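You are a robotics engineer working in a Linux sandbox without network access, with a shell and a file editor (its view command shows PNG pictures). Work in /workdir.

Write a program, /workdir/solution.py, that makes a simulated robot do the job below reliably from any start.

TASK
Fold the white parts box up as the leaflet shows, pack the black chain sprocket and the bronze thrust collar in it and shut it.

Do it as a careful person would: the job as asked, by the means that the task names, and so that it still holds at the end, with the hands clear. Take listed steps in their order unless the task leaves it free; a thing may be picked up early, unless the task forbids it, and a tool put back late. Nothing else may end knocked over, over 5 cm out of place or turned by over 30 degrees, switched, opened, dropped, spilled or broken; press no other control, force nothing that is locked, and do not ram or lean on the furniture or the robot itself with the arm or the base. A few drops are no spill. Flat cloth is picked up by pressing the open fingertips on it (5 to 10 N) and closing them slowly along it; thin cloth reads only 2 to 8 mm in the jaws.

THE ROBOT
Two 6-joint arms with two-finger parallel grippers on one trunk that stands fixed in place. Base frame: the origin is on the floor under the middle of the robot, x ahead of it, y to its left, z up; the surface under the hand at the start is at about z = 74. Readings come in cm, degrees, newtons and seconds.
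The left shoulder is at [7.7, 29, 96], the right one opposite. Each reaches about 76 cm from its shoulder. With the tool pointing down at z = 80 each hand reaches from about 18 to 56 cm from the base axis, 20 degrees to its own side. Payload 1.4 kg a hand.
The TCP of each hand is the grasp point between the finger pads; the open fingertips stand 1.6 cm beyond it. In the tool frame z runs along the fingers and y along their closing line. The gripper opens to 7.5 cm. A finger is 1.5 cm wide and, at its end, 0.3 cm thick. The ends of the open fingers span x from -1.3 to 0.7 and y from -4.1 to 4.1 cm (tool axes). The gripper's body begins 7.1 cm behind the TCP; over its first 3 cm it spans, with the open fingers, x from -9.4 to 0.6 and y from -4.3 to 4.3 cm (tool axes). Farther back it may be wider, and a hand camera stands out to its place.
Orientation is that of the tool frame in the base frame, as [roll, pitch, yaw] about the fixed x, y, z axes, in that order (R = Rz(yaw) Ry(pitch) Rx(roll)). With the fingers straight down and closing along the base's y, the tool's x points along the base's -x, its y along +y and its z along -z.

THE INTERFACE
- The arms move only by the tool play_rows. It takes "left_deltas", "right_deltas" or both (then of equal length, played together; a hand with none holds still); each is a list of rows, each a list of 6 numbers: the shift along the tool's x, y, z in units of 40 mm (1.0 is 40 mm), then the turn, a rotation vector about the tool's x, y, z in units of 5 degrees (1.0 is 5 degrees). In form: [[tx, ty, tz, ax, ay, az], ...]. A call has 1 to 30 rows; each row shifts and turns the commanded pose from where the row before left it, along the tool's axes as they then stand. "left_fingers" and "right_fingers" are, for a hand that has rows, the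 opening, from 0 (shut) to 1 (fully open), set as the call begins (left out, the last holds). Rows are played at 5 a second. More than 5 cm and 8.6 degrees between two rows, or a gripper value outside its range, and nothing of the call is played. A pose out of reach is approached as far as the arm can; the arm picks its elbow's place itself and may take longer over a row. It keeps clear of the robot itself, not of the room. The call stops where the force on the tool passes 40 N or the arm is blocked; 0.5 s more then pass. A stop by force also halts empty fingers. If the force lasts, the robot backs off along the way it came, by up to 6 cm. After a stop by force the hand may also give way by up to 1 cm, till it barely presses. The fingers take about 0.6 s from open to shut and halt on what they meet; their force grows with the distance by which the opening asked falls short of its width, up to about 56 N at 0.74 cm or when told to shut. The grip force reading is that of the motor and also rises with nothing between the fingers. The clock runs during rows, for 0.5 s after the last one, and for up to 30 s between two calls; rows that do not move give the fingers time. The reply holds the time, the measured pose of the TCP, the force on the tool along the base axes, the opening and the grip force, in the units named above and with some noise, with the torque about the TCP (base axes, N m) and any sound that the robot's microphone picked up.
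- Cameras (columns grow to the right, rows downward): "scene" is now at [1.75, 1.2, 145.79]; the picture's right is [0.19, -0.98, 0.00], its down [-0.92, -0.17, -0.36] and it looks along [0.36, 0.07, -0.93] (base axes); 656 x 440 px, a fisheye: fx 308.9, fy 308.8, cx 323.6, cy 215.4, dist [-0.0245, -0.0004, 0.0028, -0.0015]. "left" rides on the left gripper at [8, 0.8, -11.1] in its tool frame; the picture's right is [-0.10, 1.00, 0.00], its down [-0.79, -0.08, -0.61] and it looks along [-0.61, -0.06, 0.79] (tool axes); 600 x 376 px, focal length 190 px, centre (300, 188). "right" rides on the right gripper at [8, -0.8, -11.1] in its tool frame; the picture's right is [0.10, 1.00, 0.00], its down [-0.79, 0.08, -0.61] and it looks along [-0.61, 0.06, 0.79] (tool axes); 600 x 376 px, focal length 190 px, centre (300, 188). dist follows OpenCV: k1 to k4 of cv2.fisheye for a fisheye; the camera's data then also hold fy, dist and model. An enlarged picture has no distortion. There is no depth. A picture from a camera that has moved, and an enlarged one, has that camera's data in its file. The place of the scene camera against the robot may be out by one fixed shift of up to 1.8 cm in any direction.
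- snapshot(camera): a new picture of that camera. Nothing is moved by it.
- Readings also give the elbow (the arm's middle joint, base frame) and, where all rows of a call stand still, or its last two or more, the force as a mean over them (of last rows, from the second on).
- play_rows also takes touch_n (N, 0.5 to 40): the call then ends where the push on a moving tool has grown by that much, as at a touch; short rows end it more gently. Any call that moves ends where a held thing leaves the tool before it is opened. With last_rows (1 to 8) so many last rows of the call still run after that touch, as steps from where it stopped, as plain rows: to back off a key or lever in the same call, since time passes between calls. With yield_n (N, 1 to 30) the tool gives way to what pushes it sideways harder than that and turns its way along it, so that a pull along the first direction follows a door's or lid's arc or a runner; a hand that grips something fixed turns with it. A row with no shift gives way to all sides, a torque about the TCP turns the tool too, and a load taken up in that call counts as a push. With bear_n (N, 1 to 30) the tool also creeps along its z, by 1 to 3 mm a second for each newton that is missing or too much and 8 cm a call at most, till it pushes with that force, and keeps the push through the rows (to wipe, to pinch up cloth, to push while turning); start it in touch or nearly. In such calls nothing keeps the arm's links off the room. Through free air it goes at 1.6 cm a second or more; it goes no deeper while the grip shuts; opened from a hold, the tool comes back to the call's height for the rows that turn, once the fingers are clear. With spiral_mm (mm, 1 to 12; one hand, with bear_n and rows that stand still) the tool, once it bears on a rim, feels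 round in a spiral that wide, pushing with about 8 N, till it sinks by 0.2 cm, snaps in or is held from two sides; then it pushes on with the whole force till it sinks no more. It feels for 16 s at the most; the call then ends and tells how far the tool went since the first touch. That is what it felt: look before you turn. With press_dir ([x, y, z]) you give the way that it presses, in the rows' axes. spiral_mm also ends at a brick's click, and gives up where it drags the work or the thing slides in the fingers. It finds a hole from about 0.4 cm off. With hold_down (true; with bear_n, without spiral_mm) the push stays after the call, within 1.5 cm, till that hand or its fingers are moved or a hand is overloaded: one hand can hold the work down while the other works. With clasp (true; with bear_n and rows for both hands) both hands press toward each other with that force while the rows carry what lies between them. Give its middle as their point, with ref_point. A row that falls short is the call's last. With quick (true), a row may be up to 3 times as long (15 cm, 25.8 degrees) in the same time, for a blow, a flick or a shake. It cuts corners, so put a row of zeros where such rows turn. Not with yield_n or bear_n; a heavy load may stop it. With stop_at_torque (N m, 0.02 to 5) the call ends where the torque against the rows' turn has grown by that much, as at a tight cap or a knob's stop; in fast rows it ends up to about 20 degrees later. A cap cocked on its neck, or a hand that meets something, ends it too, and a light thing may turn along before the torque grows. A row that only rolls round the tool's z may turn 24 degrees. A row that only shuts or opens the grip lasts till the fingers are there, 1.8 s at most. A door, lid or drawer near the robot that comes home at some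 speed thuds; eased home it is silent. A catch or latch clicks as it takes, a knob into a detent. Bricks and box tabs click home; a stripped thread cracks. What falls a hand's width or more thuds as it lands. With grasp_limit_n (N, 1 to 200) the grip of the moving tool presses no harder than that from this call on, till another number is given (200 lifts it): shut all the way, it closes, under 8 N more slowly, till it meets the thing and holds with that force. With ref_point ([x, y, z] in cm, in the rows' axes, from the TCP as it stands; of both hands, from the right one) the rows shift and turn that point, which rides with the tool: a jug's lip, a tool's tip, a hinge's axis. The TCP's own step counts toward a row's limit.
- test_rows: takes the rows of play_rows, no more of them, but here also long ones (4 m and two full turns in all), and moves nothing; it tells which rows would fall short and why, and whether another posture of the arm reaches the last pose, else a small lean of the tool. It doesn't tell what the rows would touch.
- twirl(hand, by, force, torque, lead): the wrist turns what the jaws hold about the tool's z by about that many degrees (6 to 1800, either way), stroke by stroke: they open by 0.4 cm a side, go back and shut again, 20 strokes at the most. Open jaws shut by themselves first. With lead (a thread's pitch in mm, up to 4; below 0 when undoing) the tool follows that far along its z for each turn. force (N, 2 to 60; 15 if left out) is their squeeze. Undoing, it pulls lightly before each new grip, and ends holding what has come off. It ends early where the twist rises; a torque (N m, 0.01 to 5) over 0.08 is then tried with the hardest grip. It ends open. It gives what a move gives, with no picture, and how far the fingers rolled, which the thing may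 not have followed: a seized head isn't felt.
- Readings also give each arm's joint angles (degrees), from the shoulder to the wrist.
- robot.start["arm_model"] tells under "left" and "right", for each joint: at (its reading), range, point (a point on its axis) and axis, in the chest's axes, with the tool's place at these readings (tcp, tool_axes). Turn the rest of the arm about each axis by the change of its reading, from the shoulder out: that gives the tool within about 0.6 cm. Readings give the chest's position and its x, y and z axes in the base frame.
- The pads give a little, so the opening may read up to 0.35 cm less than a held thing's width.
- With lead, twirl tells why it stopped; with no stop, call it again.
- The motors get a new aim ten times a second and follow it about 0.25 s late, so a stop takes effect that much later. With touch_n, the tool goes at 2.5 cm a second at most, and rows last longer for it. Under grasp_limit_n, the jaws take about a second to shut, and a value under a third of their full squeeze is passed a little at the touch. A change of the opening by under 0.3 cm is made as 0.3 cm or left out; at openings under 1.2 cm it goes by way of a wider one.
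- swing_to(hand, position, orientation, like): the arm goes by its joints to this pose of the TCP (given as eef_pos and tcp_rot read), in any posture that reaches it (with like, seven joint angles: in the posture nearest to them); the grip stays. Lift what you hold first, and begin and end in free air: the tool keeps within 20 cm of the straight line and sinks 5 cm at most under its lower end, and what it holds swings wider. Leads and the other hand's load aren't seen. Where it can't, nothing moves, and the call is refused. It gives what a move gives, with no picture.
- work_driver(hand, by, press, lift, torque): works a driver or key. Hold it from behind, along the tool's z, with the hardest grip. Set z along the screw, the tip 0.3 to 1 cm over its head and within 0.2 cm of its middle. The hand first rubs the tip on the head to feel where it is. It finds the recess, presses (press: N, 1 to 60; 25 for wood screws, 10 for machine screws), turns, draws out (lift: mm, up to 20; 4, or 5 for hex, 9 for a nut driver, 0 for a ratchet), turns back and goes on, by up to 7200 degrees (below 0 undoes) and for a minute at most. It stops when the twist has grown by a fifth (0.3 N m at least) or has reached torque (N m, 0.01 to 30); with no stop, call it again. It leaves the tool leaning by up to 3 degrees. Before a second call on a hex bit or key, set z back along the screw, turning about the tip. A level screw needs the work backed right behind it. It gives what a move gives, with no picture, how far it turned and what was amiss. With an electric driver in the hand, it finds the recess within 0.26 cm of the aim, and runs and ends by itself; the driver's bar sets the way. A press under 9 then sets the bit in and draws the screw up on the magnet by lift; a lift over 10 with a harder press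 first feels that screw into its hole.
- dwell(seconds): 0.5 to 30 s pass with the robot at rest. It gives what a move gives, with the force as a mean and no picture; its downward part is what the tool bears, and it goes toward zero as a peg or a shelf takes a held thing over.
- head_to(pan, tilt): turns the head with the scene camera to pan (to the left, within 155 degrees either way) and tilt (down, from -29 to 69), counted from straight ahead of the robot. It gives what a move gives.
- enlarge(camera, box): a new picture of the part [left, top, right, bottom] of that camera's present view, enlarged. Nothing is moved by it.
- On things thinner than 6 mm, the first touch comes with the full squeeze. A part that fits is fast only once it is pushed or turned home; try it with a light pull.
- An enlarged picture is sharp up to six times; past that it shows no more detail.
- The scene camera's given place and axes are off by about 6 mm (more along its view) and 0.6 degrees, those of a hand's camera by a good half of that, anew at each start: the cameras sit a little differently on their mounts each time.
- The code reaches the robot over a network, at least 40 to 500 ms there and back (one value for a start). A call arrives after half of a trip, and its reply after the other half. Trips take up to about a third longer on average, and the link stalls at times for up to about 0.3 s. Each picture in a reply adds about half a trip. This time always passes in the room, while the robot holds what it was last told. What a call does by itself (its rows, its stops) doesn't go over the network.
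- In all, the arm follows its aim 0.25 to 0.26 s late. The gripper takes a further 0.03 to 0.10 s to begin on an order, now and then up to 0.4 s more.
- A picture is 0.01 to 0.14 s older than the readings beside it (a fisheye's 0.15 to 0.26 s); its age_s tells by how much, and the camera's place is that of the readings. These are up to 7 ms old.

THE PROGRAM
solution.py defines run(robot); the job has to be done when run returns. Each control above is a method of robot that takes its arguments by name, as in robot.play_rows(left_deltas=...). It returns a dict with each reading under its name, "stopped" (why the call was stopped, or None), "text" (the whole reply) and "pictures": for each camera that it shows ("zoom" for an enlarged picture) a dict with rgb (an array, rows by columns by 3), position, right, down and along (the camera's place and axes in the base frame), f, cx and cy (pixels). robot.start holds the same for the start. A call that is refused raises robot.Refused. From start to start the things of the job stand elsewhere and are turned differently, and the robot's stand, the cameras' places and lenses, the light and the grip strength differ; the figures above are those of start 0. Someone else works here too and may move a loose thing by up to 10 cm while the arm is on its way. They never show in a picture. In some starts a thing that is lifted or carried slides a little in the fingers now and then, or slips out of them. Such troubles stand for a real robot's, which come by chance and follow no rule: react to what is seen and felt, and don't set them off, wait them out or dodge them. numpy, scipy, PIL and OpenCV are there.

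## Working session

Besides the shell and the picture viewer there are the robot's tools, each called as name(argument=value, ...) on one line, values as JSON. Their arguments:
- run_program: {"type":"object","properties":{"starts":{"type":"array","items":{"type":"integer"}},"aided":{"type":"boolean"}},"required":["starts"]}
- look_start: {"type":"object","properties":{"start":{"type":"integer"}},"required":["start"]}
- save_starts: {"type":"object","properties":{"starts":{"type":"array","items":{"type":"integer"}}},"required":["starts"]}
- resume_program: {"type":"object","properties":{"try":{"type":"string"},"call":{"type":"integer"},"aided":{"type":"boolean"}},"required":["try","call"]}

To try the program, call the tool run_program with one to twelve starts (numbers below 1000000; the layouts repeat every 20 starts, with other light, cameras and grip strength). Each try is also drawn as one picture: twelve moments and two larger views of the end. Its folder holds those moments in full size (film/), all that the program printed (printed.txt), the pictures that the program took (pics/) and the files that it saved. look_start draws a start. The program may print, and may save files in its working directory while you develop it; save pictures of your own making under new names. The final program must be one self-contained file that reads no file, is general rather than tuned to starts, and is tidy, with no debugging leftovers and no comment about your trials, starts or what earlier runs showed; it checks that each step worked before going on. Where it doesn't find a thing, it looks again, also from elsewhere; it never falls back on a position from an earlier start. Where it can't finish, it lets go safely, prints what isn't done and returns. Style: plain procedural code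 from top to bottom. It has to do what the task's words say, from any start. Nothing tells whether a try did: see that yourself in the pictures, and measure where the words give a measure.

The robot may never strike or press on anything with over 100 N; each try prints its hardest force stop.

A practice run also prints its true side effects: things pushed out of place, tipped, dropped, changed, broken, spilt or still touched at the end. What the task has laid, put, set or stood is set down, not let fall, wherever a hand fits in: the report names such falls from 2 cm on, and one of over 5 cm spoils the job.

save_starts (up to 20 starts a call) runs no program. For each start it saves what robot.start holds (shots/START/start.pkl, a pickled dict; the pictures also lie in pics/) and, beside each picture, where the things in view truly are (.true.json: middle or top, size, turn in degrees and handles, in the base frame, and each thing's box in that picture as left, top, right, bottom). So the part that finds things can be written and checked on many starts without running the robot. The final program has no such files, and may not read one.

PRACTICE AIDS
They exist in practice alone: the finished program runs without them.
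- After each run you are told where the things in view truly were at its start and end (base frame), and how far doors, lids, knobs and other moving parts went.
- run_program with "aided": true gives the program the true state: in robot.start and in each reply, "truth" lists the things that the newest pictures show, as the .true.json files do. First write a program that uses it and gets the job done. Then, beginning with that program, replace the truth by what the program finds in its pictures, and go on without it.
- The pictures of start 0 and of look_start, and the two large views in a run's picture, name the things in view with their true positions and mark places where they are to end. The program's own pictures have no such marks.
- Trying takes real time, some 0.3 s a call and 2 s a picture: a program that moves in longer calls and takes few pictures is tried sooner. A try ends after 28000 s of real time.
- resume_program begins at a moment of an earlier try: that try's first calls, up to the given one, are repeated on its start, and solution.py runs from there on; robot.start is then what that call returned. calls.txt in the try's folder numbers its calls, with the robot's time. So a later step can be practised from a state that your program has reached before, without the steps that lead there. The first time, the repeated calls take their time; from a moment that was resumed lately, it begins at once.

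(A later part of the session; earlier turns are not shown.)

```bash
cd /workdir && cat src/e_plan.py src/f_look.py
```

```text
# ---------------------------------------------------------------- placing the box within the arms' reach

def plate_gap(points):
    """Distance from the robot's own base plate."""
    beyond = points[..., ::2] - [17.8, 86.5]
    return norm(np.maximum(beyond, 0)) + np.minimum(beyond.max(-1), 0)


def room_gap(points):
    """Distance from the base plate, from the leaflet and from the top of the higher bench at the table's end."""
    x, y, z = np.moveaxis(points, -1, 0)
    along, behind, up = np.moveaxis((points - S.leaflet.foot) @ S.leaflet.axes, -1, 0)
    leaflet = np.max([-behind, abs(along) - S.leaflet.half_width, up - 32], 0) - 0.7
    bench = np.max([S.table_edge + 26 - x, y - S.table_end - 3, abs(z - 91) - 9], 0)
    return np.min([plate_gap(points), leaflet, bench], 0)


def parts_gap(points):
    """Distance from the parts that lie on the table."""
    gaps = [norm(points - [*place, TABLE]) - 2.8 for place in S.parts]
    return np.min(gaps + [np.full(points.shape[:-1], 99)], 0)


def blank_rims(boxes):
    """Points along the blank's edges with the box in each of these places."""
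    turns, shifts = panel_frames(np.r_[0, 0, 0, S.x[3:]])[:2]
    rim = (np.einsum("nij,nj->ni", turns[EDGE_PANEL], EDGE) + shifts[EDGE_PANEL])[::8]
    return (spin(2, boxes[:, None, 2]) @ rim[..., None])[..., 0] + np.c_[boxes[:, :2], 0 * boxes[:, 0]][:, None]


def margins(way, boxes):
    """How easily (1 is enough) the arms take a way's poses with the box in each of these places."""
    turn, shift = spin(2, boxes[:, None, 2]), np.c_[boxes[:, :2], np.full(len(boxes), TABLE)][:, None]
    aims = []
    for arm, poses, _ in way.poses:
        points, R = map(np.array, zip(*poses))
        aims.append(aims_for(arm, (turn @ points[..., None])[..., 0] + shift, turn @ R))
    margin = np.min([slack(arm, q).min(1) / 4 for (arm, _, _), q in zip(way.poses, aims)], 0)
    for group in np.array_split(np.nonzero(margin > 0)[0], len(boxes) // 100 + 1):
        if not len(group):
            continue
        bodies = [balls(arm, q[group], opening) for (arm, _, opening), q in zip(way.poses, aims)]
        gaps = [(np.minimum(room_gap(centres), parts_gap(centres)) - radii).min((1, 2)) for centres, radii in bodies]
        if len(bodies) == 2:
            (a, radii), (b, _) = bodies
            gaps.append((norm(a[:, :, :, None] - b[:, :, None]) - radii[:, None] - radii).min((1, 2, 3)) - 4.5)
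        margin[group] = np.minimum(margin[group], np.min(gaps, 0))
    return margin


def blank_margins(boxes):
    """How well (1 is enough) the blank lies on the table and clear of other things in these places."""
    points = blank_rims(boxes)
    height = points[..., 2] - TABLE
    under_plate = np.where(height < 4, 5, 1) * (points[..., 0] < 25)
    gaps = np.minimum(room_gap(points + under_plate[..., None] * [1, 0, 0]), parts_gap(points) - 1.2 - 0.9 * height)
    spine = spin(2, boxes[:, None, 2])[..., :2, :2] @ np.array(mirrored([(6, -14), (6, 24)]))[..., None]
    on_table = spine[..., 0] + boxes[:, None, :2] - [S.table_edge, S.table_end]
    return np.minimum(gaps.min(1), on_table.min((1, 2)))


SLIP = 0.2  # how much farther pressing fingertips go than the blank under them


def ways_to_shift(by_wall):
    """Holds for moving the box: on a side wall that stands, or on its floor."""
    if by_wall:
        holds = [(np.array([s * 8, 0, 3.2]), pointing(heading))
                 for s in (-1, 1) if angle(("side", s)) > 66 for heading in (90, 270)]
    else:
        holds = [(np.array([0, 0, 0.3]), pointing(heading)) for heading in (0, 90, 180, 270)]
    return [SimpleNamespace(arm=arm, hold=(point, R), ready=(np.r_[point[:2], 9], R),
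                            poses=[(arm, [(point, R), (np.r_[point[:2], 9], R)], 6)])
            for arm in S.arms.values() for point, R in holds]


def drag(way, goal):
    """Slides the flat blank there under the open fingertips."""
    shift, press = np.r_[goal[:2] - S.x[:2], 0], 9
    touch_down(way.arm, way.hold, press)
    way.arm.force = 0.6 * press * shift / max(norm(shift), 3) - [0, 0, press]
    S.x[POSE] += (1 + SLIP) * shift
    move(way.arm, [way.hold])
    move(way.arm, [way.hold], force=[0, 0, -press], rows=2)
    move(way.arm, [(way.hold[0] + [0, 0, 0.3], way.hold[1])], force=[0, 0, 0], rows=2)
    S.x[POSE] -= SLIP * shift
    forget(POSE, [2.2, 2.2, 0.1])


def carry(way, goal):
    """Slides and turns the box there by a side wall."""
    if angle("front") < 45:
        S.doubt = {**S.doubt, ("side", int(np.sign(way.hold[0][0]))): (30, 96)}
    move(way.arm, [way.hold])
    move(way.arm, [way.hold], opening=0, rows=4, grasp_limit_n=45)
    if way.arm.opening > 1:
        raise Failed("the side wall isn't in the fingers")
    S.x[POSE] = goal
    move(way.arm, [way.hold], turn_speed=20)
    move(way.arm, [way.hold], opening=4, rows=2)
    forget(POSE, [1.2, 1.2, 0.07])


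def shift_box(ways, least, by_wall):
    """Moves the box to where one of these ways is that easy, and the next steps too. Tells whether it could."""
    here, holds = S.x[None, POSE], ways_to_shift(by_wall)
    if not holds:
        return False
    yaws = S.x[2] + np.radians(np.arange(-48, 49, 8) if by_wall else 0)
    boxes = np.stack(np.meshgrid(np.arange(26, 47, 1.5), np.arange(-12, 36, 3.0), yaws), -1).reshape(-1, 3)
    boxes = boxes[blank_margins(boxes) > 1.5 * least - 0.8]
    boxes = boxes[blank_margins((boxes + here) / 2) > min(0, 1.5 * least - 0.8, *blank_margins(here))]
    ends = boxes + (0 if by_wall else SLIP) * (boxes - here)
    reach = np.array([np.minimum(margins(hold, ends), margins(hold, here)) for hold in holds])
    suited = (reach.max(0) > 0.7) & (np.max([margins(way, boxes) for way in ways], 0) > least)
    if not suited.any():
        return False
    score = 100 * suited - 0.025 * norm(boxes[:, :2] - here[:, :2]) - abs(boxes[:, 2] - here[:, 2])
    for step, weight in zip([ways] + S.next_steps, (1, 0.5, 0.5, 0.5, 0.5)):
        ease = np.max([margins(way, boxes[suited]) for way in step], 0)
        score[suited] += weight * np.clip(ease, 0, 2.5)
        suited[suited] = ease > 1.5
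    hold = holds[reach[:, score.argmax()].argmax()]
    travel(hold.arm, *hold.ready, OPEN)
    look(hold.arm)
    (carry if by_wall else drag)(hold, boxes[score.argmax()])
    move(hold.arm, [hold.ready])
    look(hold.arm)
    return True


def station(ways):
    """The best of these ways to do a step, after moving the box to where there is a good one."""
    for least in (1, 0.7, 0.5, 0.4, 0.3, 0.2, 0.1):
        ease = [margins(way, S.x[None, POSE])[0] for way in ways]
        if min(max(ease), blank_margins(S.x[None, POSE])[0] + 1.5) > least or angle("back") > 40:
            return ways[np.argmax(ease)]
        if not shift_box(ways, least, by_wall=True) and S.parts:
            shift_box(ways, least, by_wall=False)
    raise Failed("the box can't be brought within reach")


def arrive(ways):
    """The way to do a step, with its hand over its place and the box seen from there."""
    for least in (0.45, 0.25, 0):
        last = S.way if S.doubt and any(way is S.way for way in ways) else None
        S.way = way = last or station(ways)
        travel(way.arm, *way.ready, OPEN)
        look(way.arm)
        if margins(way, S.x[None, POSE])[0] > least or angle("back") > 40:
            return way
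    raise Failed("the box doesn't stay within reach")


# ---------------------------------------------------------------- looking about

HEAD_POSES = ((10, 62), (-10, 55), (30, 68))  # pan and tilt


def picture(camera):
    return make_view(camera, S.robot.snapshot(camera=camera)["pictures"][camera])


def overview(pan, tilt):
    """A picture of the table from the head, with both arms out of the way."""
    for arm in S.arms.values():
        park(arm)
    read(S.robot.head_to(pan=pan, tilt=tilt))
    return picture("scene")


def from_above(view, xs, ys, height=0):
    """The picture's colours on a level grid over the table, the grid, and where it is in view."""
    points = np.stack(np.meshgrid(xs, ys, TABLE + height, indexing="ij"), -1)[:, :, 0]
    eye, axes, _ = camera_pose(view, S.x)
    pixels = project(view, eye, axes, points)
    colours = cv2.remap(view.rgb, pixels.astype(np.float32), None, cv2.INTER_LINEAR) + 5.0
    return colours, points[..., :2], in_plain_view(view, S.x, eye, points, pixels)


def largest(mask):
    mask = cv2.morphologyEx(mask.astype(np.uint8), cv2.MORPH_OPEN, np.ones((3, 3)))
    _, labels, stats, _ = cv2.connectedComponentsWithStats(mask, connectivity=4)
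    if len(stats) < 2:
        raise Failed("the table and the leaflet aren't seen")
    return labels == 1 + stats[1:, cv2.CC_STAT_AREA].argmax()


def survey(view):
    """Finds the table's near and right edges and the leaflet's foot, by their tints beside the blank's."""
    colours, grid, _ = from_above(view, np.arange(8, 85, 0.5), np.arange(-55, 65, 0.5))
    warmth = colours[..., 0] / colours[..., 2]
    warmth /= np.median(warmth[norm(grid - S.x[:2]) < 7])
    wood = largest(warmth > 1.3)
    S.table_edge = np.percentile(grid[wood.argmax(0), 0, 0][wood.sum(0) > 40], 30)
    S.table_end = np.median(grid[0, wood.argmax(1), 1][wood.sum(1) > 40])
    hull = cv2.convexHull(grid[largest((warmth < 0.87) & (grid[..., 0] > S.table_edge + 10))].astype(np.float32))
    corners = cv2.approxPolyDP(hull, 1.2, True)[:, 0]
    sides = np.roll(corners, -1, axis=0) - corners
    k = np.argmin(sides[:, 1] + corners[:, 0] + sides[:, 0] / 2)
    S.leaflet = SimpleNamespace(foot=np.r_[corners[k] + sides[k] / 2, TABLE], half_width=norm(sides[k]) / 2 + 2,
                                axes=spin(2, np.arctan2(sides[k, 1], sides[k, 0])) @ spin(0, np.radians(-20)))


def find_discs(view, xs, ys):
    """The places of round, dark or yellow things of the parts' size on the table, the plainest first."""
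    colours, grid, free = from_above(view, xs, ys, 0.5)
    light = np.dstack([np.log(colours), np.log(colours) @ [3, -6, 3]])  # the last is low on bronze, dull or glinting
    across, along = np.meshgrid(*[np.arange(-4.5, 4.6, xs[1] - xs[0])] * 2)
    radius, sector = np.hypot(across, along), np.arctan2(across, along) // (np.pi / 4) % 8

    def mean(image, zone):
        return cv2.filter2D(image, -1, zone / zone.sum(), borderType=cv2.BORDER_REPLICATE)

    inside = [mean(light, (abs(radius - 1.9) < 0.6) & (sector == k)) for k in range(8)]
    around = [mean(light, (abs(radius - 3.4) < 0.6) & (sector == k)) for k in range(8)]
    contrast = np.sort(np.minimum(np.subtract(around, inside), 1), 0)
    score = (contrast[:2].mean(0) + contrast.mean(0)).max(-1) / 2 * (mean(free * 1.0, radius < 3.2) > 0.9)
    places = []
    while score.max() > 0.42 and len(places) < 3:
        best = grid.reshape(-1, 2)[score.argmax()]
        weight = np.maximum(score - 0.8 * score.max(), 0) * (norm(grid - best) < 2)
        places.append((grid * weight[..., None]).sum((0, 1)) / weight.sum())
        score[norm(grid - best) < 5] = 0
    return places


def find_box(shift, turn):
    """Finds the box from the head, up to so many cm and degrees from where it is thought to be."""
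    for pan, tilt in HEAD_POSES:
        view, before = overview(pan, tilt), S.x.copy()
        S.x = search_pose(view, S.x, shift, turn, 1.4, S.doubt)
        forget(POSE, [2, 2, 0.08])
        if see(view, S.doubt):
            S.doubt, S.way = {name: (angle(name) - 15, angle(name) + 15) for name in S.doubt}, None
            return view
        S.x = before
    raise Failed("the box isn't found")


def along_plate(y):
    """A picture from the right hand of the strip of the table that the robot's base plate hides from the head."""
    arm = S.arms["right"]
    glide(arm, aims_for(arm, np.array([28, y, TABLE + 12]), pointing(180, 15, 0)), opening=OPEN)
    view = picture(arm.hand)
    park(arm)
    return view


def find_parts(count):
    """Finds up to so many parts on the table, and lists the darker one first."""
    viewpoints = [(overview, pose, 0, 60) for pose in HEAD_POSES] + [(along_plate, [y], -6, 15) for y in (-22, -2)]
    S.parts, shades = [], []
    for look_from, pose, near, far in viewpoints:
        if len(S.parts) >= count:
            break
        view = look_from(*pose)
        xs, ys = S.table_edge + np.arange(near, far, 0.4), np.arange(S.table_end, 55, 0.4)
        for place in find_discs(view, xs[xs < 75], ys):
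            apart = norm(place - S.x[:2]) > 9 and all(norm(place - known) > 5 for known in S.parts)
            if apart and room_gap(np.r_[place, TABLE]) > -1.5 and len(S.parts) < count:
                S.parts.append(place)
                shades.append(from_above(view, *(place[:, None] + np.arange(-2, 2.1)))[0][..., 0].mean())
    S.parts = [S.parts[k] for k in np.argsort(shades)]


def look(arm):
    """Finds the box and the angles of the creases in doubt with this hand's camera, if need be from higher up."""
    aim, seen = arm.aim, see(picture(arm.hand), S.doubt)
    if not seen:
        rise(arm, pose_at(arm, aim)[0][2] - TABLE + 6)
        seen = see(picture(arm.hand), S.doubt)
        glide(arm, aim)
    if not seen:
        raise Failed("the box isn't seen")
    S.doubt = {}


def calibrate(arm):
    """Learns how a hand and its camera are off their readings, by looking at the blank in several ways."""
    side, found = -arm.sign, 0
    middle = np.array([31, side * np.clip(side * S.x[1], -2, 28), TABLE + 10])
    for shift, turn, lean, towards in (([0, 3, 3], 0, 0, 0), ([3, 6, 0], -70, 15, 180), ([-1, 0, 0], 15, 20, 90),
                                       ([-2, 5, -2], -80, 15, 0)):
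        glide(arm, aims_for(arm, middle + np.multiply(shift, [1, side, 1]),
                            pointing(180 + side * turn, lean, side * towards)), opening=OPEN)
        view = picture(arm.hand)
        fit_fingertips(view)
        found += see(view, {}, roughly=found < 2)
    park(arm)
    if found < 2:
        raise Failed(f"the {arm.hand} hand's camera doesn't make out the blank")


def get_ready(robot):
    """Parks the arms and finds the things on the table."""
    S.robot, S.arms = robot, {hand: make_arm(robot.start, hand) for hand in HANDS}
    S.safe_height, S.next_steps, S.parts, S.doubt, S.way, S.heard = 8, [], [], {}, None, ""
    S.table_edge, S.table_end = 19, -100  # the robot's base plate hides what is nearer from the head
    S.leaflet = SimpleNamespace(foot=0, axes=np.eye(3), half_width=0)
    read(robot.start)
    start_estimate(38, 15, 0)
    for arm in S.arms.values():
        swing(arm, parked(arm, 0))
    survey(find_box(22, 180))
    find_parts(2)
    if len(S.parts) < 2:
        raise Failed("a part isn't found")
```

```bash
cd /workdir && cat src/h_two.py src/k_pack.py; sed -n '/^def touch_down/,$p' src/c_motion.py
```

```text
# ---------------------------------------------------------------- folding with one hand while the other holds the blank

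def on_panel(name, point, angles):
    """A point of the flat blank and its panel's axes, in the box frame, with creases at these angles."""
    x = np.r_[0, 0, 0, S.x[3:]]
    for crease, degrees in angles.items():
        x[SLOT[crease]] = np.radians(degrees)
    turn, shift = (frames[NAMES.index(name)] for frames in panel_frames(x)[:2])
    return turn @ point + shift - [0, 0, TABLE], turn


def on_blank(v, lean):
    """Poses that press on the flat blank at v, leaning towards +v."""
    return [(np.array([0, v, 2 * HALF_CARD]) + 2 * pointing(x)[:, 0], pointing(x, lean, 90)) for x in (0, 180)]


def at_front(heading, v=-6.9, height=6.1, u=0):
    """The pose that presses on the rolled wall, with the backs of the fingers nearly level."""
    return np.array([u, v, height]), pointing(heading, 38, heading + 180)


def over(pose):
    """The pose drawn back along the fingers until they clear the walls."""
    point, R = pose
    return point - R[:, 2] * (8 - point[2]) / -R[2, 2], R


def hold_blank(way):
    holder = other(way.arm)
    travel(holder, *over(way.hold), 0, alone=False)
    touch_down(holder, way.hold, 12)


def release_blank(way):
    move(other(way.arm), [(way.hold[0] + [0, 0, 0.5], way.hold[1])], force=[0, 0, 0], rows=2)
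    move(other(way.arm), [over(way.hold)])
    park(other(way.arm))


SIDE_LEAST = 74
EAR_START = 32  # closing the open fingers at this angle takes a straight ear along
EAR_END = {-1: 147, 1: 151}  # how far the front and the back ears are overbent
EAR_LEAST = {-1: 78, 1: 82}  # a back ear that stands out farther jams the back wall
BACK_EARS = ("ear", -1, 1), ("ear", 1, 1)


def on_ear(work, degrees, up=0):
    """The pose with the fingers astride the ear's top edge."""
    _, s, t = work.name
    point, turn = on_panel(work.name, [s * (11.3 + up), t * 11.1, 0], {work.name: degrees, ("side", s): 82 + up})
    x, z = np.array([0, work.facing, 0]), np.array([-s, 0, 0])
    return point, turn @ np.c_[x, np.cross(z, x), z]


def ways_to_turn(ear, holds):
    """Each way to turn an ear while the other hand takes one of these holds."""
    ways = []
    for arm, facing, hold in product(S.arms.values(), (-1, 1), holds):
        way = SimpleNamespace(arm=arm, name=ear, facing=facing, hold=hold)
        held = [on_ear(way, x) for x in (EAR_START, 90, EAR_END[ear[2]])]
        free = [on_ear(way, x, 6) for x in (EAR_START, 90)]
        way.poses, way.ready = [(arm, held + free, 3.5), (other(arm), [hold] * 3 + [over(hold)] * 2, 0)], free[0]
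        ways.append(way)
    return ways


def turn_ear(way):
    """Turns an ear in by its top edge and holds it overbent."""
    arm, name = way.arm, way.name
    start, end = max(angle(name), EAR_START), EAR_END[name[2]]
    rest, (point, R) = KEPT * end, on_ear(way, end)
    S.doubt = {name: (0, 115)}
    hold_blank(way)
    move(arm, [on_ear(way, start, up) for up in (6, 3, 0)], opening=OPEN if start < 60 else 4)
    move(arm, [on_ear(way, start)], opening=0, rows=4, grasp_limit_n=20)
    move(arm, [on_ear(way, x) for x in arc(start, end, 7.5)], turn_speed=40)
    short = (point - where(arm)) @ R[:, 1]
    move(arm, [(point + np.clip(short, -1.2, 1.2) * R[:, 1], R)], rows=HOLD_ROWS + 3)
    move(arm, [on_ear(way, x) for x in arc(end, rest, 7.5)], turn_speed=40)
    move(arm, [on_ear(way, rest)], opening=3.5, rows=2)
    move(arm, [on_ear(way, rest, 6)])
    release_blank(way)
    expect(name, rest)


def fold_ear(ways):
    """Turns an ear in until it stays nearly square to its wall."""
    name = ways[0].name
    for spare in (3, 3, 1.5, 0, 0):
        way = arrive(ways)
        if angle(name) > EAR_LEAST[name[2]] + spare:
            return
        if angle(("side", name[1])) < 55:
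            fold_flap(ways_to_fold(("side", name[1])), SIDE_LEAST)
        else:
            turn_ear(way)
    raise Failed(f"the {name} won't stay in")


def mend_ears():
    """Turns the back ears in again where they may have opened, as long as the back wall is down."""
    for ear in BACK_EARS:
        if angle(ear) < EAR_LEAST[1] + 1.5 and angle("back") < 30:
            S.doubt = {**S.doubt, ear: (60, 100)}
            fold_ear(ways_to_turn(ear, [at_front(x, u=-4.5 * ear[1]) for x in (70, 90, 110)]))


# The roll (the sum of the angles of the wall top's two creases), the tool's lean, its opening and its push.
ROLL_PATH = ((45, -40, 5, 0), (70, -40, 5.6, 1.5), (95, -35, 6, 3), (115, -28, 5.8, 4), (130, -20, 5.2, 5),
             (140, -14, 4.6, 5), (150, -8, 3.6, 5))
PLATE = np.array([-8, 0, -6])  # where the gripper's base meets a wall that stands between the fingers


def rocked(way, lean, roll):
    """The tool across the front wall, tipped along it so that its base comes to lie over the wall's top."""
    return leaning(way, lean) @ spin(1, np.radians(np.interp(roll, [45, 140], [0, 24])))


def behind(way, front, roll, lean=-40, opening=0):
    """The pose with the inner fingertip behind the inner wall, or under its end while that is low."""
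    lead = np.interp(roll, [0, 18, 45, 100], [0, 9, 9, 0])
    edge = on_panel("inner", [way.side * np.interp(front, [0, 70], [0, 5.6]), -19.2, -HALF_CARD],
                    {"front": front, "top": roll / 2 - lead, "inner": roll / 2 + lead})[0]
    downward = -slope(way, max(front + roll, 103 + lean))
    depth = np.interp(front + roll, [60, 90, 150, 185], [2, 1.3, 1.3, 2])  # less while the push lifts the box's front
    point = edge + downward * min(depth, (edge[2] - 0.7) / max(-downward[2], 0.01))
    return point + slope(way, lean) * (opening / 2 + 0.25 * (front + roll < 140)), rocked(way, lean, roll)


def astride(way, up=0):
    """The pose with the fingers astride the rolled wall and the gripper's base on its top."""
    return np.array([5.6 * way.side, -7.33, 2.3 + up]), rocked(way, 0, 180)


def on_ears(height):
    """The pose with the backs of the fingers across both back ears. Pressing draws the hand towards the robot."""
    return at_front(270, 5.6, height, 0.35 * np.cos(S.x[2]))


def ways_to_roll():
    ways = []
    for arm, side in product(S.arms.values(), (-1, 1)):
        way = SimpleNamespace(arm=arm, heading=90 - 90 * side, out=np.array([0, -1.0, 0]), side=side)
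        way.ready = np.array([0, -15, 10]), leaning(way, -15)
        poses = [way.ready, behind(way, 0, 18), behind(way, 45, 30), astride(way), astride(way, 6.5)]
        poses += [behind(way, 90, *state[:3]) for state in ROLL_PATH[::2]]
        way.poses = [(arm, poses, 3.5), (other(arm), [on_ears(9.5)] + [on_ears(5.4)] * (len(poses) - 1), 6)]
        ways.append(way)
    return ways


def hold_sides(holder):
    """Presses on both back ears and draws them together, which stands the side walls upright."""
    travel(holder, *on_ears(9.5), OPEN, alone=False)
    look(holder)
    touch_down(holder, on_ears(6.3), 6)
    narrowest = np.interp((angle(("side", -1)) + angle(("side", 1))) / 2, [75, 80], [4.4, 5.2])
    for opening in np.linspace(OPEN, narrowest, 4)[1:]:
        move(holder, [on_ears(3.4 + 0.39 * opening)], opening=opening, force=[0, 0, -12], rows=4)


def raise_front(way):
    """Gets the inner fingertip behind the inner wall and lifts the front wall by it."""
    arm, front, roll = way.arm, angle("front"), angle("top") + angle("inner")
    opening = 6 * (front > 35)
    point, R = behind(way, front, roll, opening=opening)
    move(arm, [(point + [0, -4, 5], R)], opening=opening, rows=6)
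    move(arm, [(point + [0, -2.5, 0.8], R), (point, R)], speed=6)
    states = [(x, roll + (x - front) / 5) for x in arc(front, 70, 12)]
    move(arm, [behind(way, *state, opening=opening) for state in states], speed=5)
    for wider in (2.5, 5) * (not opening):
        move(arm, [behind(way, *states[-1], opening=wider)], opening=wider)


def snap_tabs(way):
    """Bears on the wall's top and pinches the wall again and again till the tabs drop in. Tells whether they did."""
    arm, (point, R) = way.arm, astride(way)
    top, S.heard = (point + R @ (PLATE - TIP), R), ""
    move(arm, [astride(way, 0.3)], opening=0, rows=8, force=[0, 0, -3], grasp_limit_n=15)
    for push, squeeze in ((15, 20), (22, 20), (22, 30), (26, 20), (26, 45)) + ((29, 30), (29, 45)) * 5:
        for opening in (0, 1.5):
            with suppress(Failed):
                move(arm, [top], PLATE, 1, rows=5, force=[0, 0, -push], opening=opening, grasp_limit_n=squeeze)
        if "click" in S.heard:
            break
    move(arm, [top], PLATE, rows=3, force=[0, 0, 0])
    move(arm, [astride(way)], opening=3, rows=3)
    return "click" in S.heard


def roll_over(way):
    """Raises the front wall and rolls the inner wall down over the ears until its tabs click."""
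    arm, holder = way.arm, other(way.arm)
    path = [state for state in ROLL_PATH if state[0] > angle("top") + angle("inner")]
    hold_sides(holder)
    S.doubt = {"front": (0, 92), "inner": (0, 130)}
    raise_front(way)
    assume(("front", "top", "inner"), [52, 35, 72])  # where they spring back to
    for roll, lean, opening, push in path:
        move(arm, [behind(way, 90, roll, lean, opening)], speed=3, rows=3, force=[0, 0, -push], opening=opening)
    home = where(arm)[2] < 4.6 and snap_tabs(way)  # a hand that stays higher hasn't got astride the wall
    for roll, lean, opening, _ in ROLL_PATH[:1:-1] * (not home):
        move(arm, [behind(way, 90, roll, lean, opening)], opening=opening, force=[0, 0, 0])
    move(arm, [astride(way, 7)])
    move(holder, [on_ears(5.6)], force=[0, 0, 0], rows=2)
    move(holder, [on_ears(9.5)])
    park(holder)
    if not home:
        raise Failed("the tabs haven't clicked")


def roll_front(ways):
    """Makes the double front wall, unless it stands already: without its tabs it would lean far out."""
    way = arrive(ways)
    if angle("front") < 85:
        roll_over(way)
    assume((("side", -1), ("side", 1), ("ear", -1, -1), ("ear", 1, -1), "top", "inner"), [90, 90, 90, 90, 84, 96])
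    S.doubt = dict.fromkeys(BACK_EARS, (60, 100))
    expect("front", 90)


# ---------------------------------------------------------------- handling the parts

HUB_GRIP = 0.5  # the fingertips' height for taking a part by its hub, just over its flange
LEANS = list(product(sorted(range(-35, 56, 5), key=abs), (0, 20, -20, 45, -45, 70, -70, 90)))  # how far, which way


def over_part(place, height, R):
    """Where the fingertips are at this height on their way to a part; leaning, they have to reach past its axis."""
    return np.r_[place + R[:2, 2] / R[2, 2] * (height - 2.5), TABLE + height]


def tools_at(arm, place):
    """The tool in each of its leans at a part's place, and how far it stays from the room (-9 where out of reach)."""
    back = np.degrees(np.arctan2(*(arm.base[:2] - place)[::-1]))
    turns = np.array([pointing(back + turn, lean, back + turn) for lean, turn in LEANS])
    q = aims_for(arm, np.array([[over_part(place, height, R) for R in turns] for height in (0.8, 8)]), turns)
    centres, radii = balls(arm, q, OPEN)
    sight = plate_gap(forward(arm, q[1])[2] + turns @ [6.5, 0, 1]) + 1.2  # the camera has to see past the base plate
    reserve = 6 * (q[..., 2].min(0) - arm.bend) - 2  # a nearly stretched arm can't follow a correction
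    gaps = np.min([(room_gap(centres) - radii)[..., 2:].min((0, 2)), sight, reserve], 0)
    return turns, np.where(slack(arm, q).min(0) > 6, gaps, -9)


def grips(arm, place, goals=None):
    """The first goal that a part can be carried to, and the least leaning tool for taking it and setting it there."""
    starts, gaps = tools_at(arm, place)
    for goal in [place] if goals is None else goals:
        ends, end_gaps = tools_at(arm, goal)
        good = np.minimum(gaps, end_gaps) > np.clip(gaps.max() - 0.3, -2.5, 1.2)
        if good.any():
            return goal, starts[good.argmax()], ends[good.argmax()]
    raise Failed("a part is out of reach")


def steer(arm, point, R, **options):
    """Goes to a pose and makes up for most of what the arm misses it by. Gives the point aimed at."""
    move(arm, [(point, R)], **options)
    miss = where(arm) - point
    if norm(miss) > 0.3:
        point = point - 0.6 * miss
        move(arm, [(point, R)])
    return point


def sight_part(arm, k):
    """Finds a part anew with the hand's camera; if need be from farther back, as a finger may hide it."""
    point, R = to_box(*pose_at(arm, arm.aim))
    for again in (False, True):
        if again:
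            move(arm, [(point - R @ [3.5, 0, 0.5], R)])
        for place in find_discs(picture(arm.hand), *(S.parts[k][:, None] + np.arange(-11, 11, 0.2))):
            if norm(place - S.parts[k]) < 7.5 and norm(place - [*S.parts, S.x[:2]]).argmin() == k:
                S.parts[k] = place
                return
    raise Failed("a part isn't where it was")


def take(arm, k, goals=None):
    """Looks at a part from near by, takes it by its hub and lifts it a little. Tells where and how to carry it."""
    start = grips(arm, S.parts[k], goals)[1]
    travel(arm, *to_box(over_part(S.parts[k], 8, start), start), OPEN)
    sight_part(arm, k)
    goal, start, end = grips(arm, S.parts[k], goals)
    glide(arm, aims_for(arm, over_part(S.parts[k], 8, start), start))
    move(arm, [to_box(over_part(S.parts[k], 5.5, start), start)], speed=6)
    sight_part(arm, k)
    move(arm, [to_box(over_part(S.parts[k], 2.5, start), start)], speed=6)
    point, turn = to_box(over_part(S.parts[k], 0.95, start), start)
    point = steer(arm, point - [0, 0, 0.5 * norm(turn[:2, 2]) / -turn[2, 2]], turn, speed=4)
    for up in (0, 0.5, 1):
        move(arm, [(point + [0, 0, up], turn)], opening=0, rows=4, grasp_limit_n=15)
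        on_hub = arm.opening < 3.5
        move(arm, [(point + [0, 0, up + 0.5 * (not on_hub)], turn)], opening=max(arm.opening + 0.7, 3.6), rows=3)
        if on_hub:
            break
    move(arm, [(point + [0, 0, up - 0.5], turn)], speed=2, force=[0, 0, -3], rows=3)
    for squeeze in (15, 50):
        move(arm, [(point + [0, 0, up - 0.5], turn)], opening=0, rows=3, grasp_limit_n=squeeze)
    arm.loaded = True
    convey(arm, [(point + [0, 0, 1.2], turn)], speed=4, force=[0, 0, 0])
    return goal, start, end


def convey(arm, poses, **options):
    """Moves the part in the fingers. It may shift in them, but not leave them."""
    for pose in poses:
        try:
            move(arm, [pose], **options)
        except Failed as trouble:
            if "left the tool" not in str(trouble) or arm.opening < 2:
                raise
            move(arm, [pose], **options)
        if arm.opening < 2:
            raise Failed("the part isn't in the fingers")


def set_down(arm, point, R):
    """Lowers the part in the fingers until it bears on what lies at this point, and lets go."""
    convey(arm, [(point + [0, 0, 2.2], R)], speed=6)
    point = steer(arm, point + [0, 0, 1.8], R)
    for _ in range(5):
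        if arm.felt[2] > 5:
            break
        point = point - [0, 0, 0.45]
        convey(arm, [(point, R)], speed=1.5, rows=3)
    move(arm, [(point, R)], opening=arm.opening + 1.2, rows=3)
    arm.loaded = False
    move(arm, [(point + 8.5 * R[:, 2] / R[2, 2], R)])


def put_aside():
    """Moves the parts to the right, off the blank's way and within easy reach."""
    arm, rim = S.arms["right"], blank_rims(S.x[None, POSE])[0, :, :2]
    xs, ys = np.arange(S.table_edge + 6, 52), np.arange(max(S.table_end + 6, -33), -10)
    spots = np.stack(np.meshgrid(xs, ys), -1).reshape(-1, 2)
    spots = spots[(abs(norm(spots - arm.base[:2]) - 34) < 11) & (room_gap(np.insert(spots, 2, TABLE, 1)) > 9)
                  & (norm(spots[:, None] - rim).min(1) > 6)]
    for k in np.argsort([place[1] for place in S.parts]):
        place, free = S.parts[k], spots[norm(spots - S.parts[k - 1]) > 9]
        worth = norm(free - [33, 10]) - 0.15 * norm(free - place)
        upright = grips(arm, place)[1][2, 2] < -0.999
        if len(free) and not (upright and norm(place - [33, 10]) > worth.max() - 3):
            spot, start, end = take(arm, k, free[np.argsort(-worth)[::4]])
            low = TABLE + 2.7
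            convey(arm, [to_box(np.r_[S.parts[k], low], start), to_box(np.r_[spot, low], end)], speed=12)
            set_down(arm, *to_box(np.r_[spot, TABLE], end))
            S.parts[k] = spot


def ways_to_pack():
    """The two parts side by side on the floor, set in with the fingers closing across the box."""
    ways = []
    for R in map(pointing, (90, 270)):
        spots = [np.array([u, 0, 2 * HALF_CARD]) + ahead * R[:, 0] for u, ahead in ((-2.9, 0.3), (2.9, 2.4))]
        poses = [(spot + [0, 0, up], R) for spot in spots for up in (HUB_GRIP, 9)]
        ways.append(SimpleNamespace(arm=S.arms["right"], spots=spots, R=R, ready=(np.array([0, 0, 10]), R),
                                    poses=[(S.arms["right"], poses, 4.5)]))
    return ways


def parts_inside(view):
    """Where, in the box frame, a picture shows parts on the box's floor."""
    places = find_discs(view, *(S.x[:2, None] + np.arange(-10, 10, 0.2)))
    places = [to_box(np.r_[place, TABLE], DOWN)[0] for place in places]
    return [place for place in places if abs(place).max() < 6]


def pack(ways):
    """Sets the parts into the box, one by one, until both are seen in it."""
    mend_ears()
    for _ in range(4):
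        way = arrive(ways)
        arm, inside = way.arm, parts_inside(picture(way.arm.hand))
        if len(inside) >= 2:
            S.parts = []
            return
        if len(S.parts) != 2 - len(inside):
            find_parts(2 - len(inside))
        if not S.parts:
            raise Failed("a part isn't found")
        spot = max(way.spots, key=lambda spot: sum(norm(spot - place) for place in inside))
        if grips(arm, S.parts[0])[1][2, 2] > -0.96:  # taken with a lean, it would stand on its rim in the box
            put_aside()
        R = take(arm, 0)[1]
        convey(arm, [to_box(np.r_[S.parts[0], TABLE + 7.8], R), (spot + [0, 0, 7.5], way.R)], speed=14, turn_speed=40)
        set_down(arm, spot, way.R)
        del S.parts[0]
    raise Failed("the parts aren't seen in the box")
def touch_down(arm, pose, force, **options):
    """Comes down gently on this pose and presses with that force."""
    move(arm, [(pose[0] + [0, 0, 1], pose[1])], **options)
    move(arm, [pose], speed=1.5, force=[0, 0, -force], rows=6)
```

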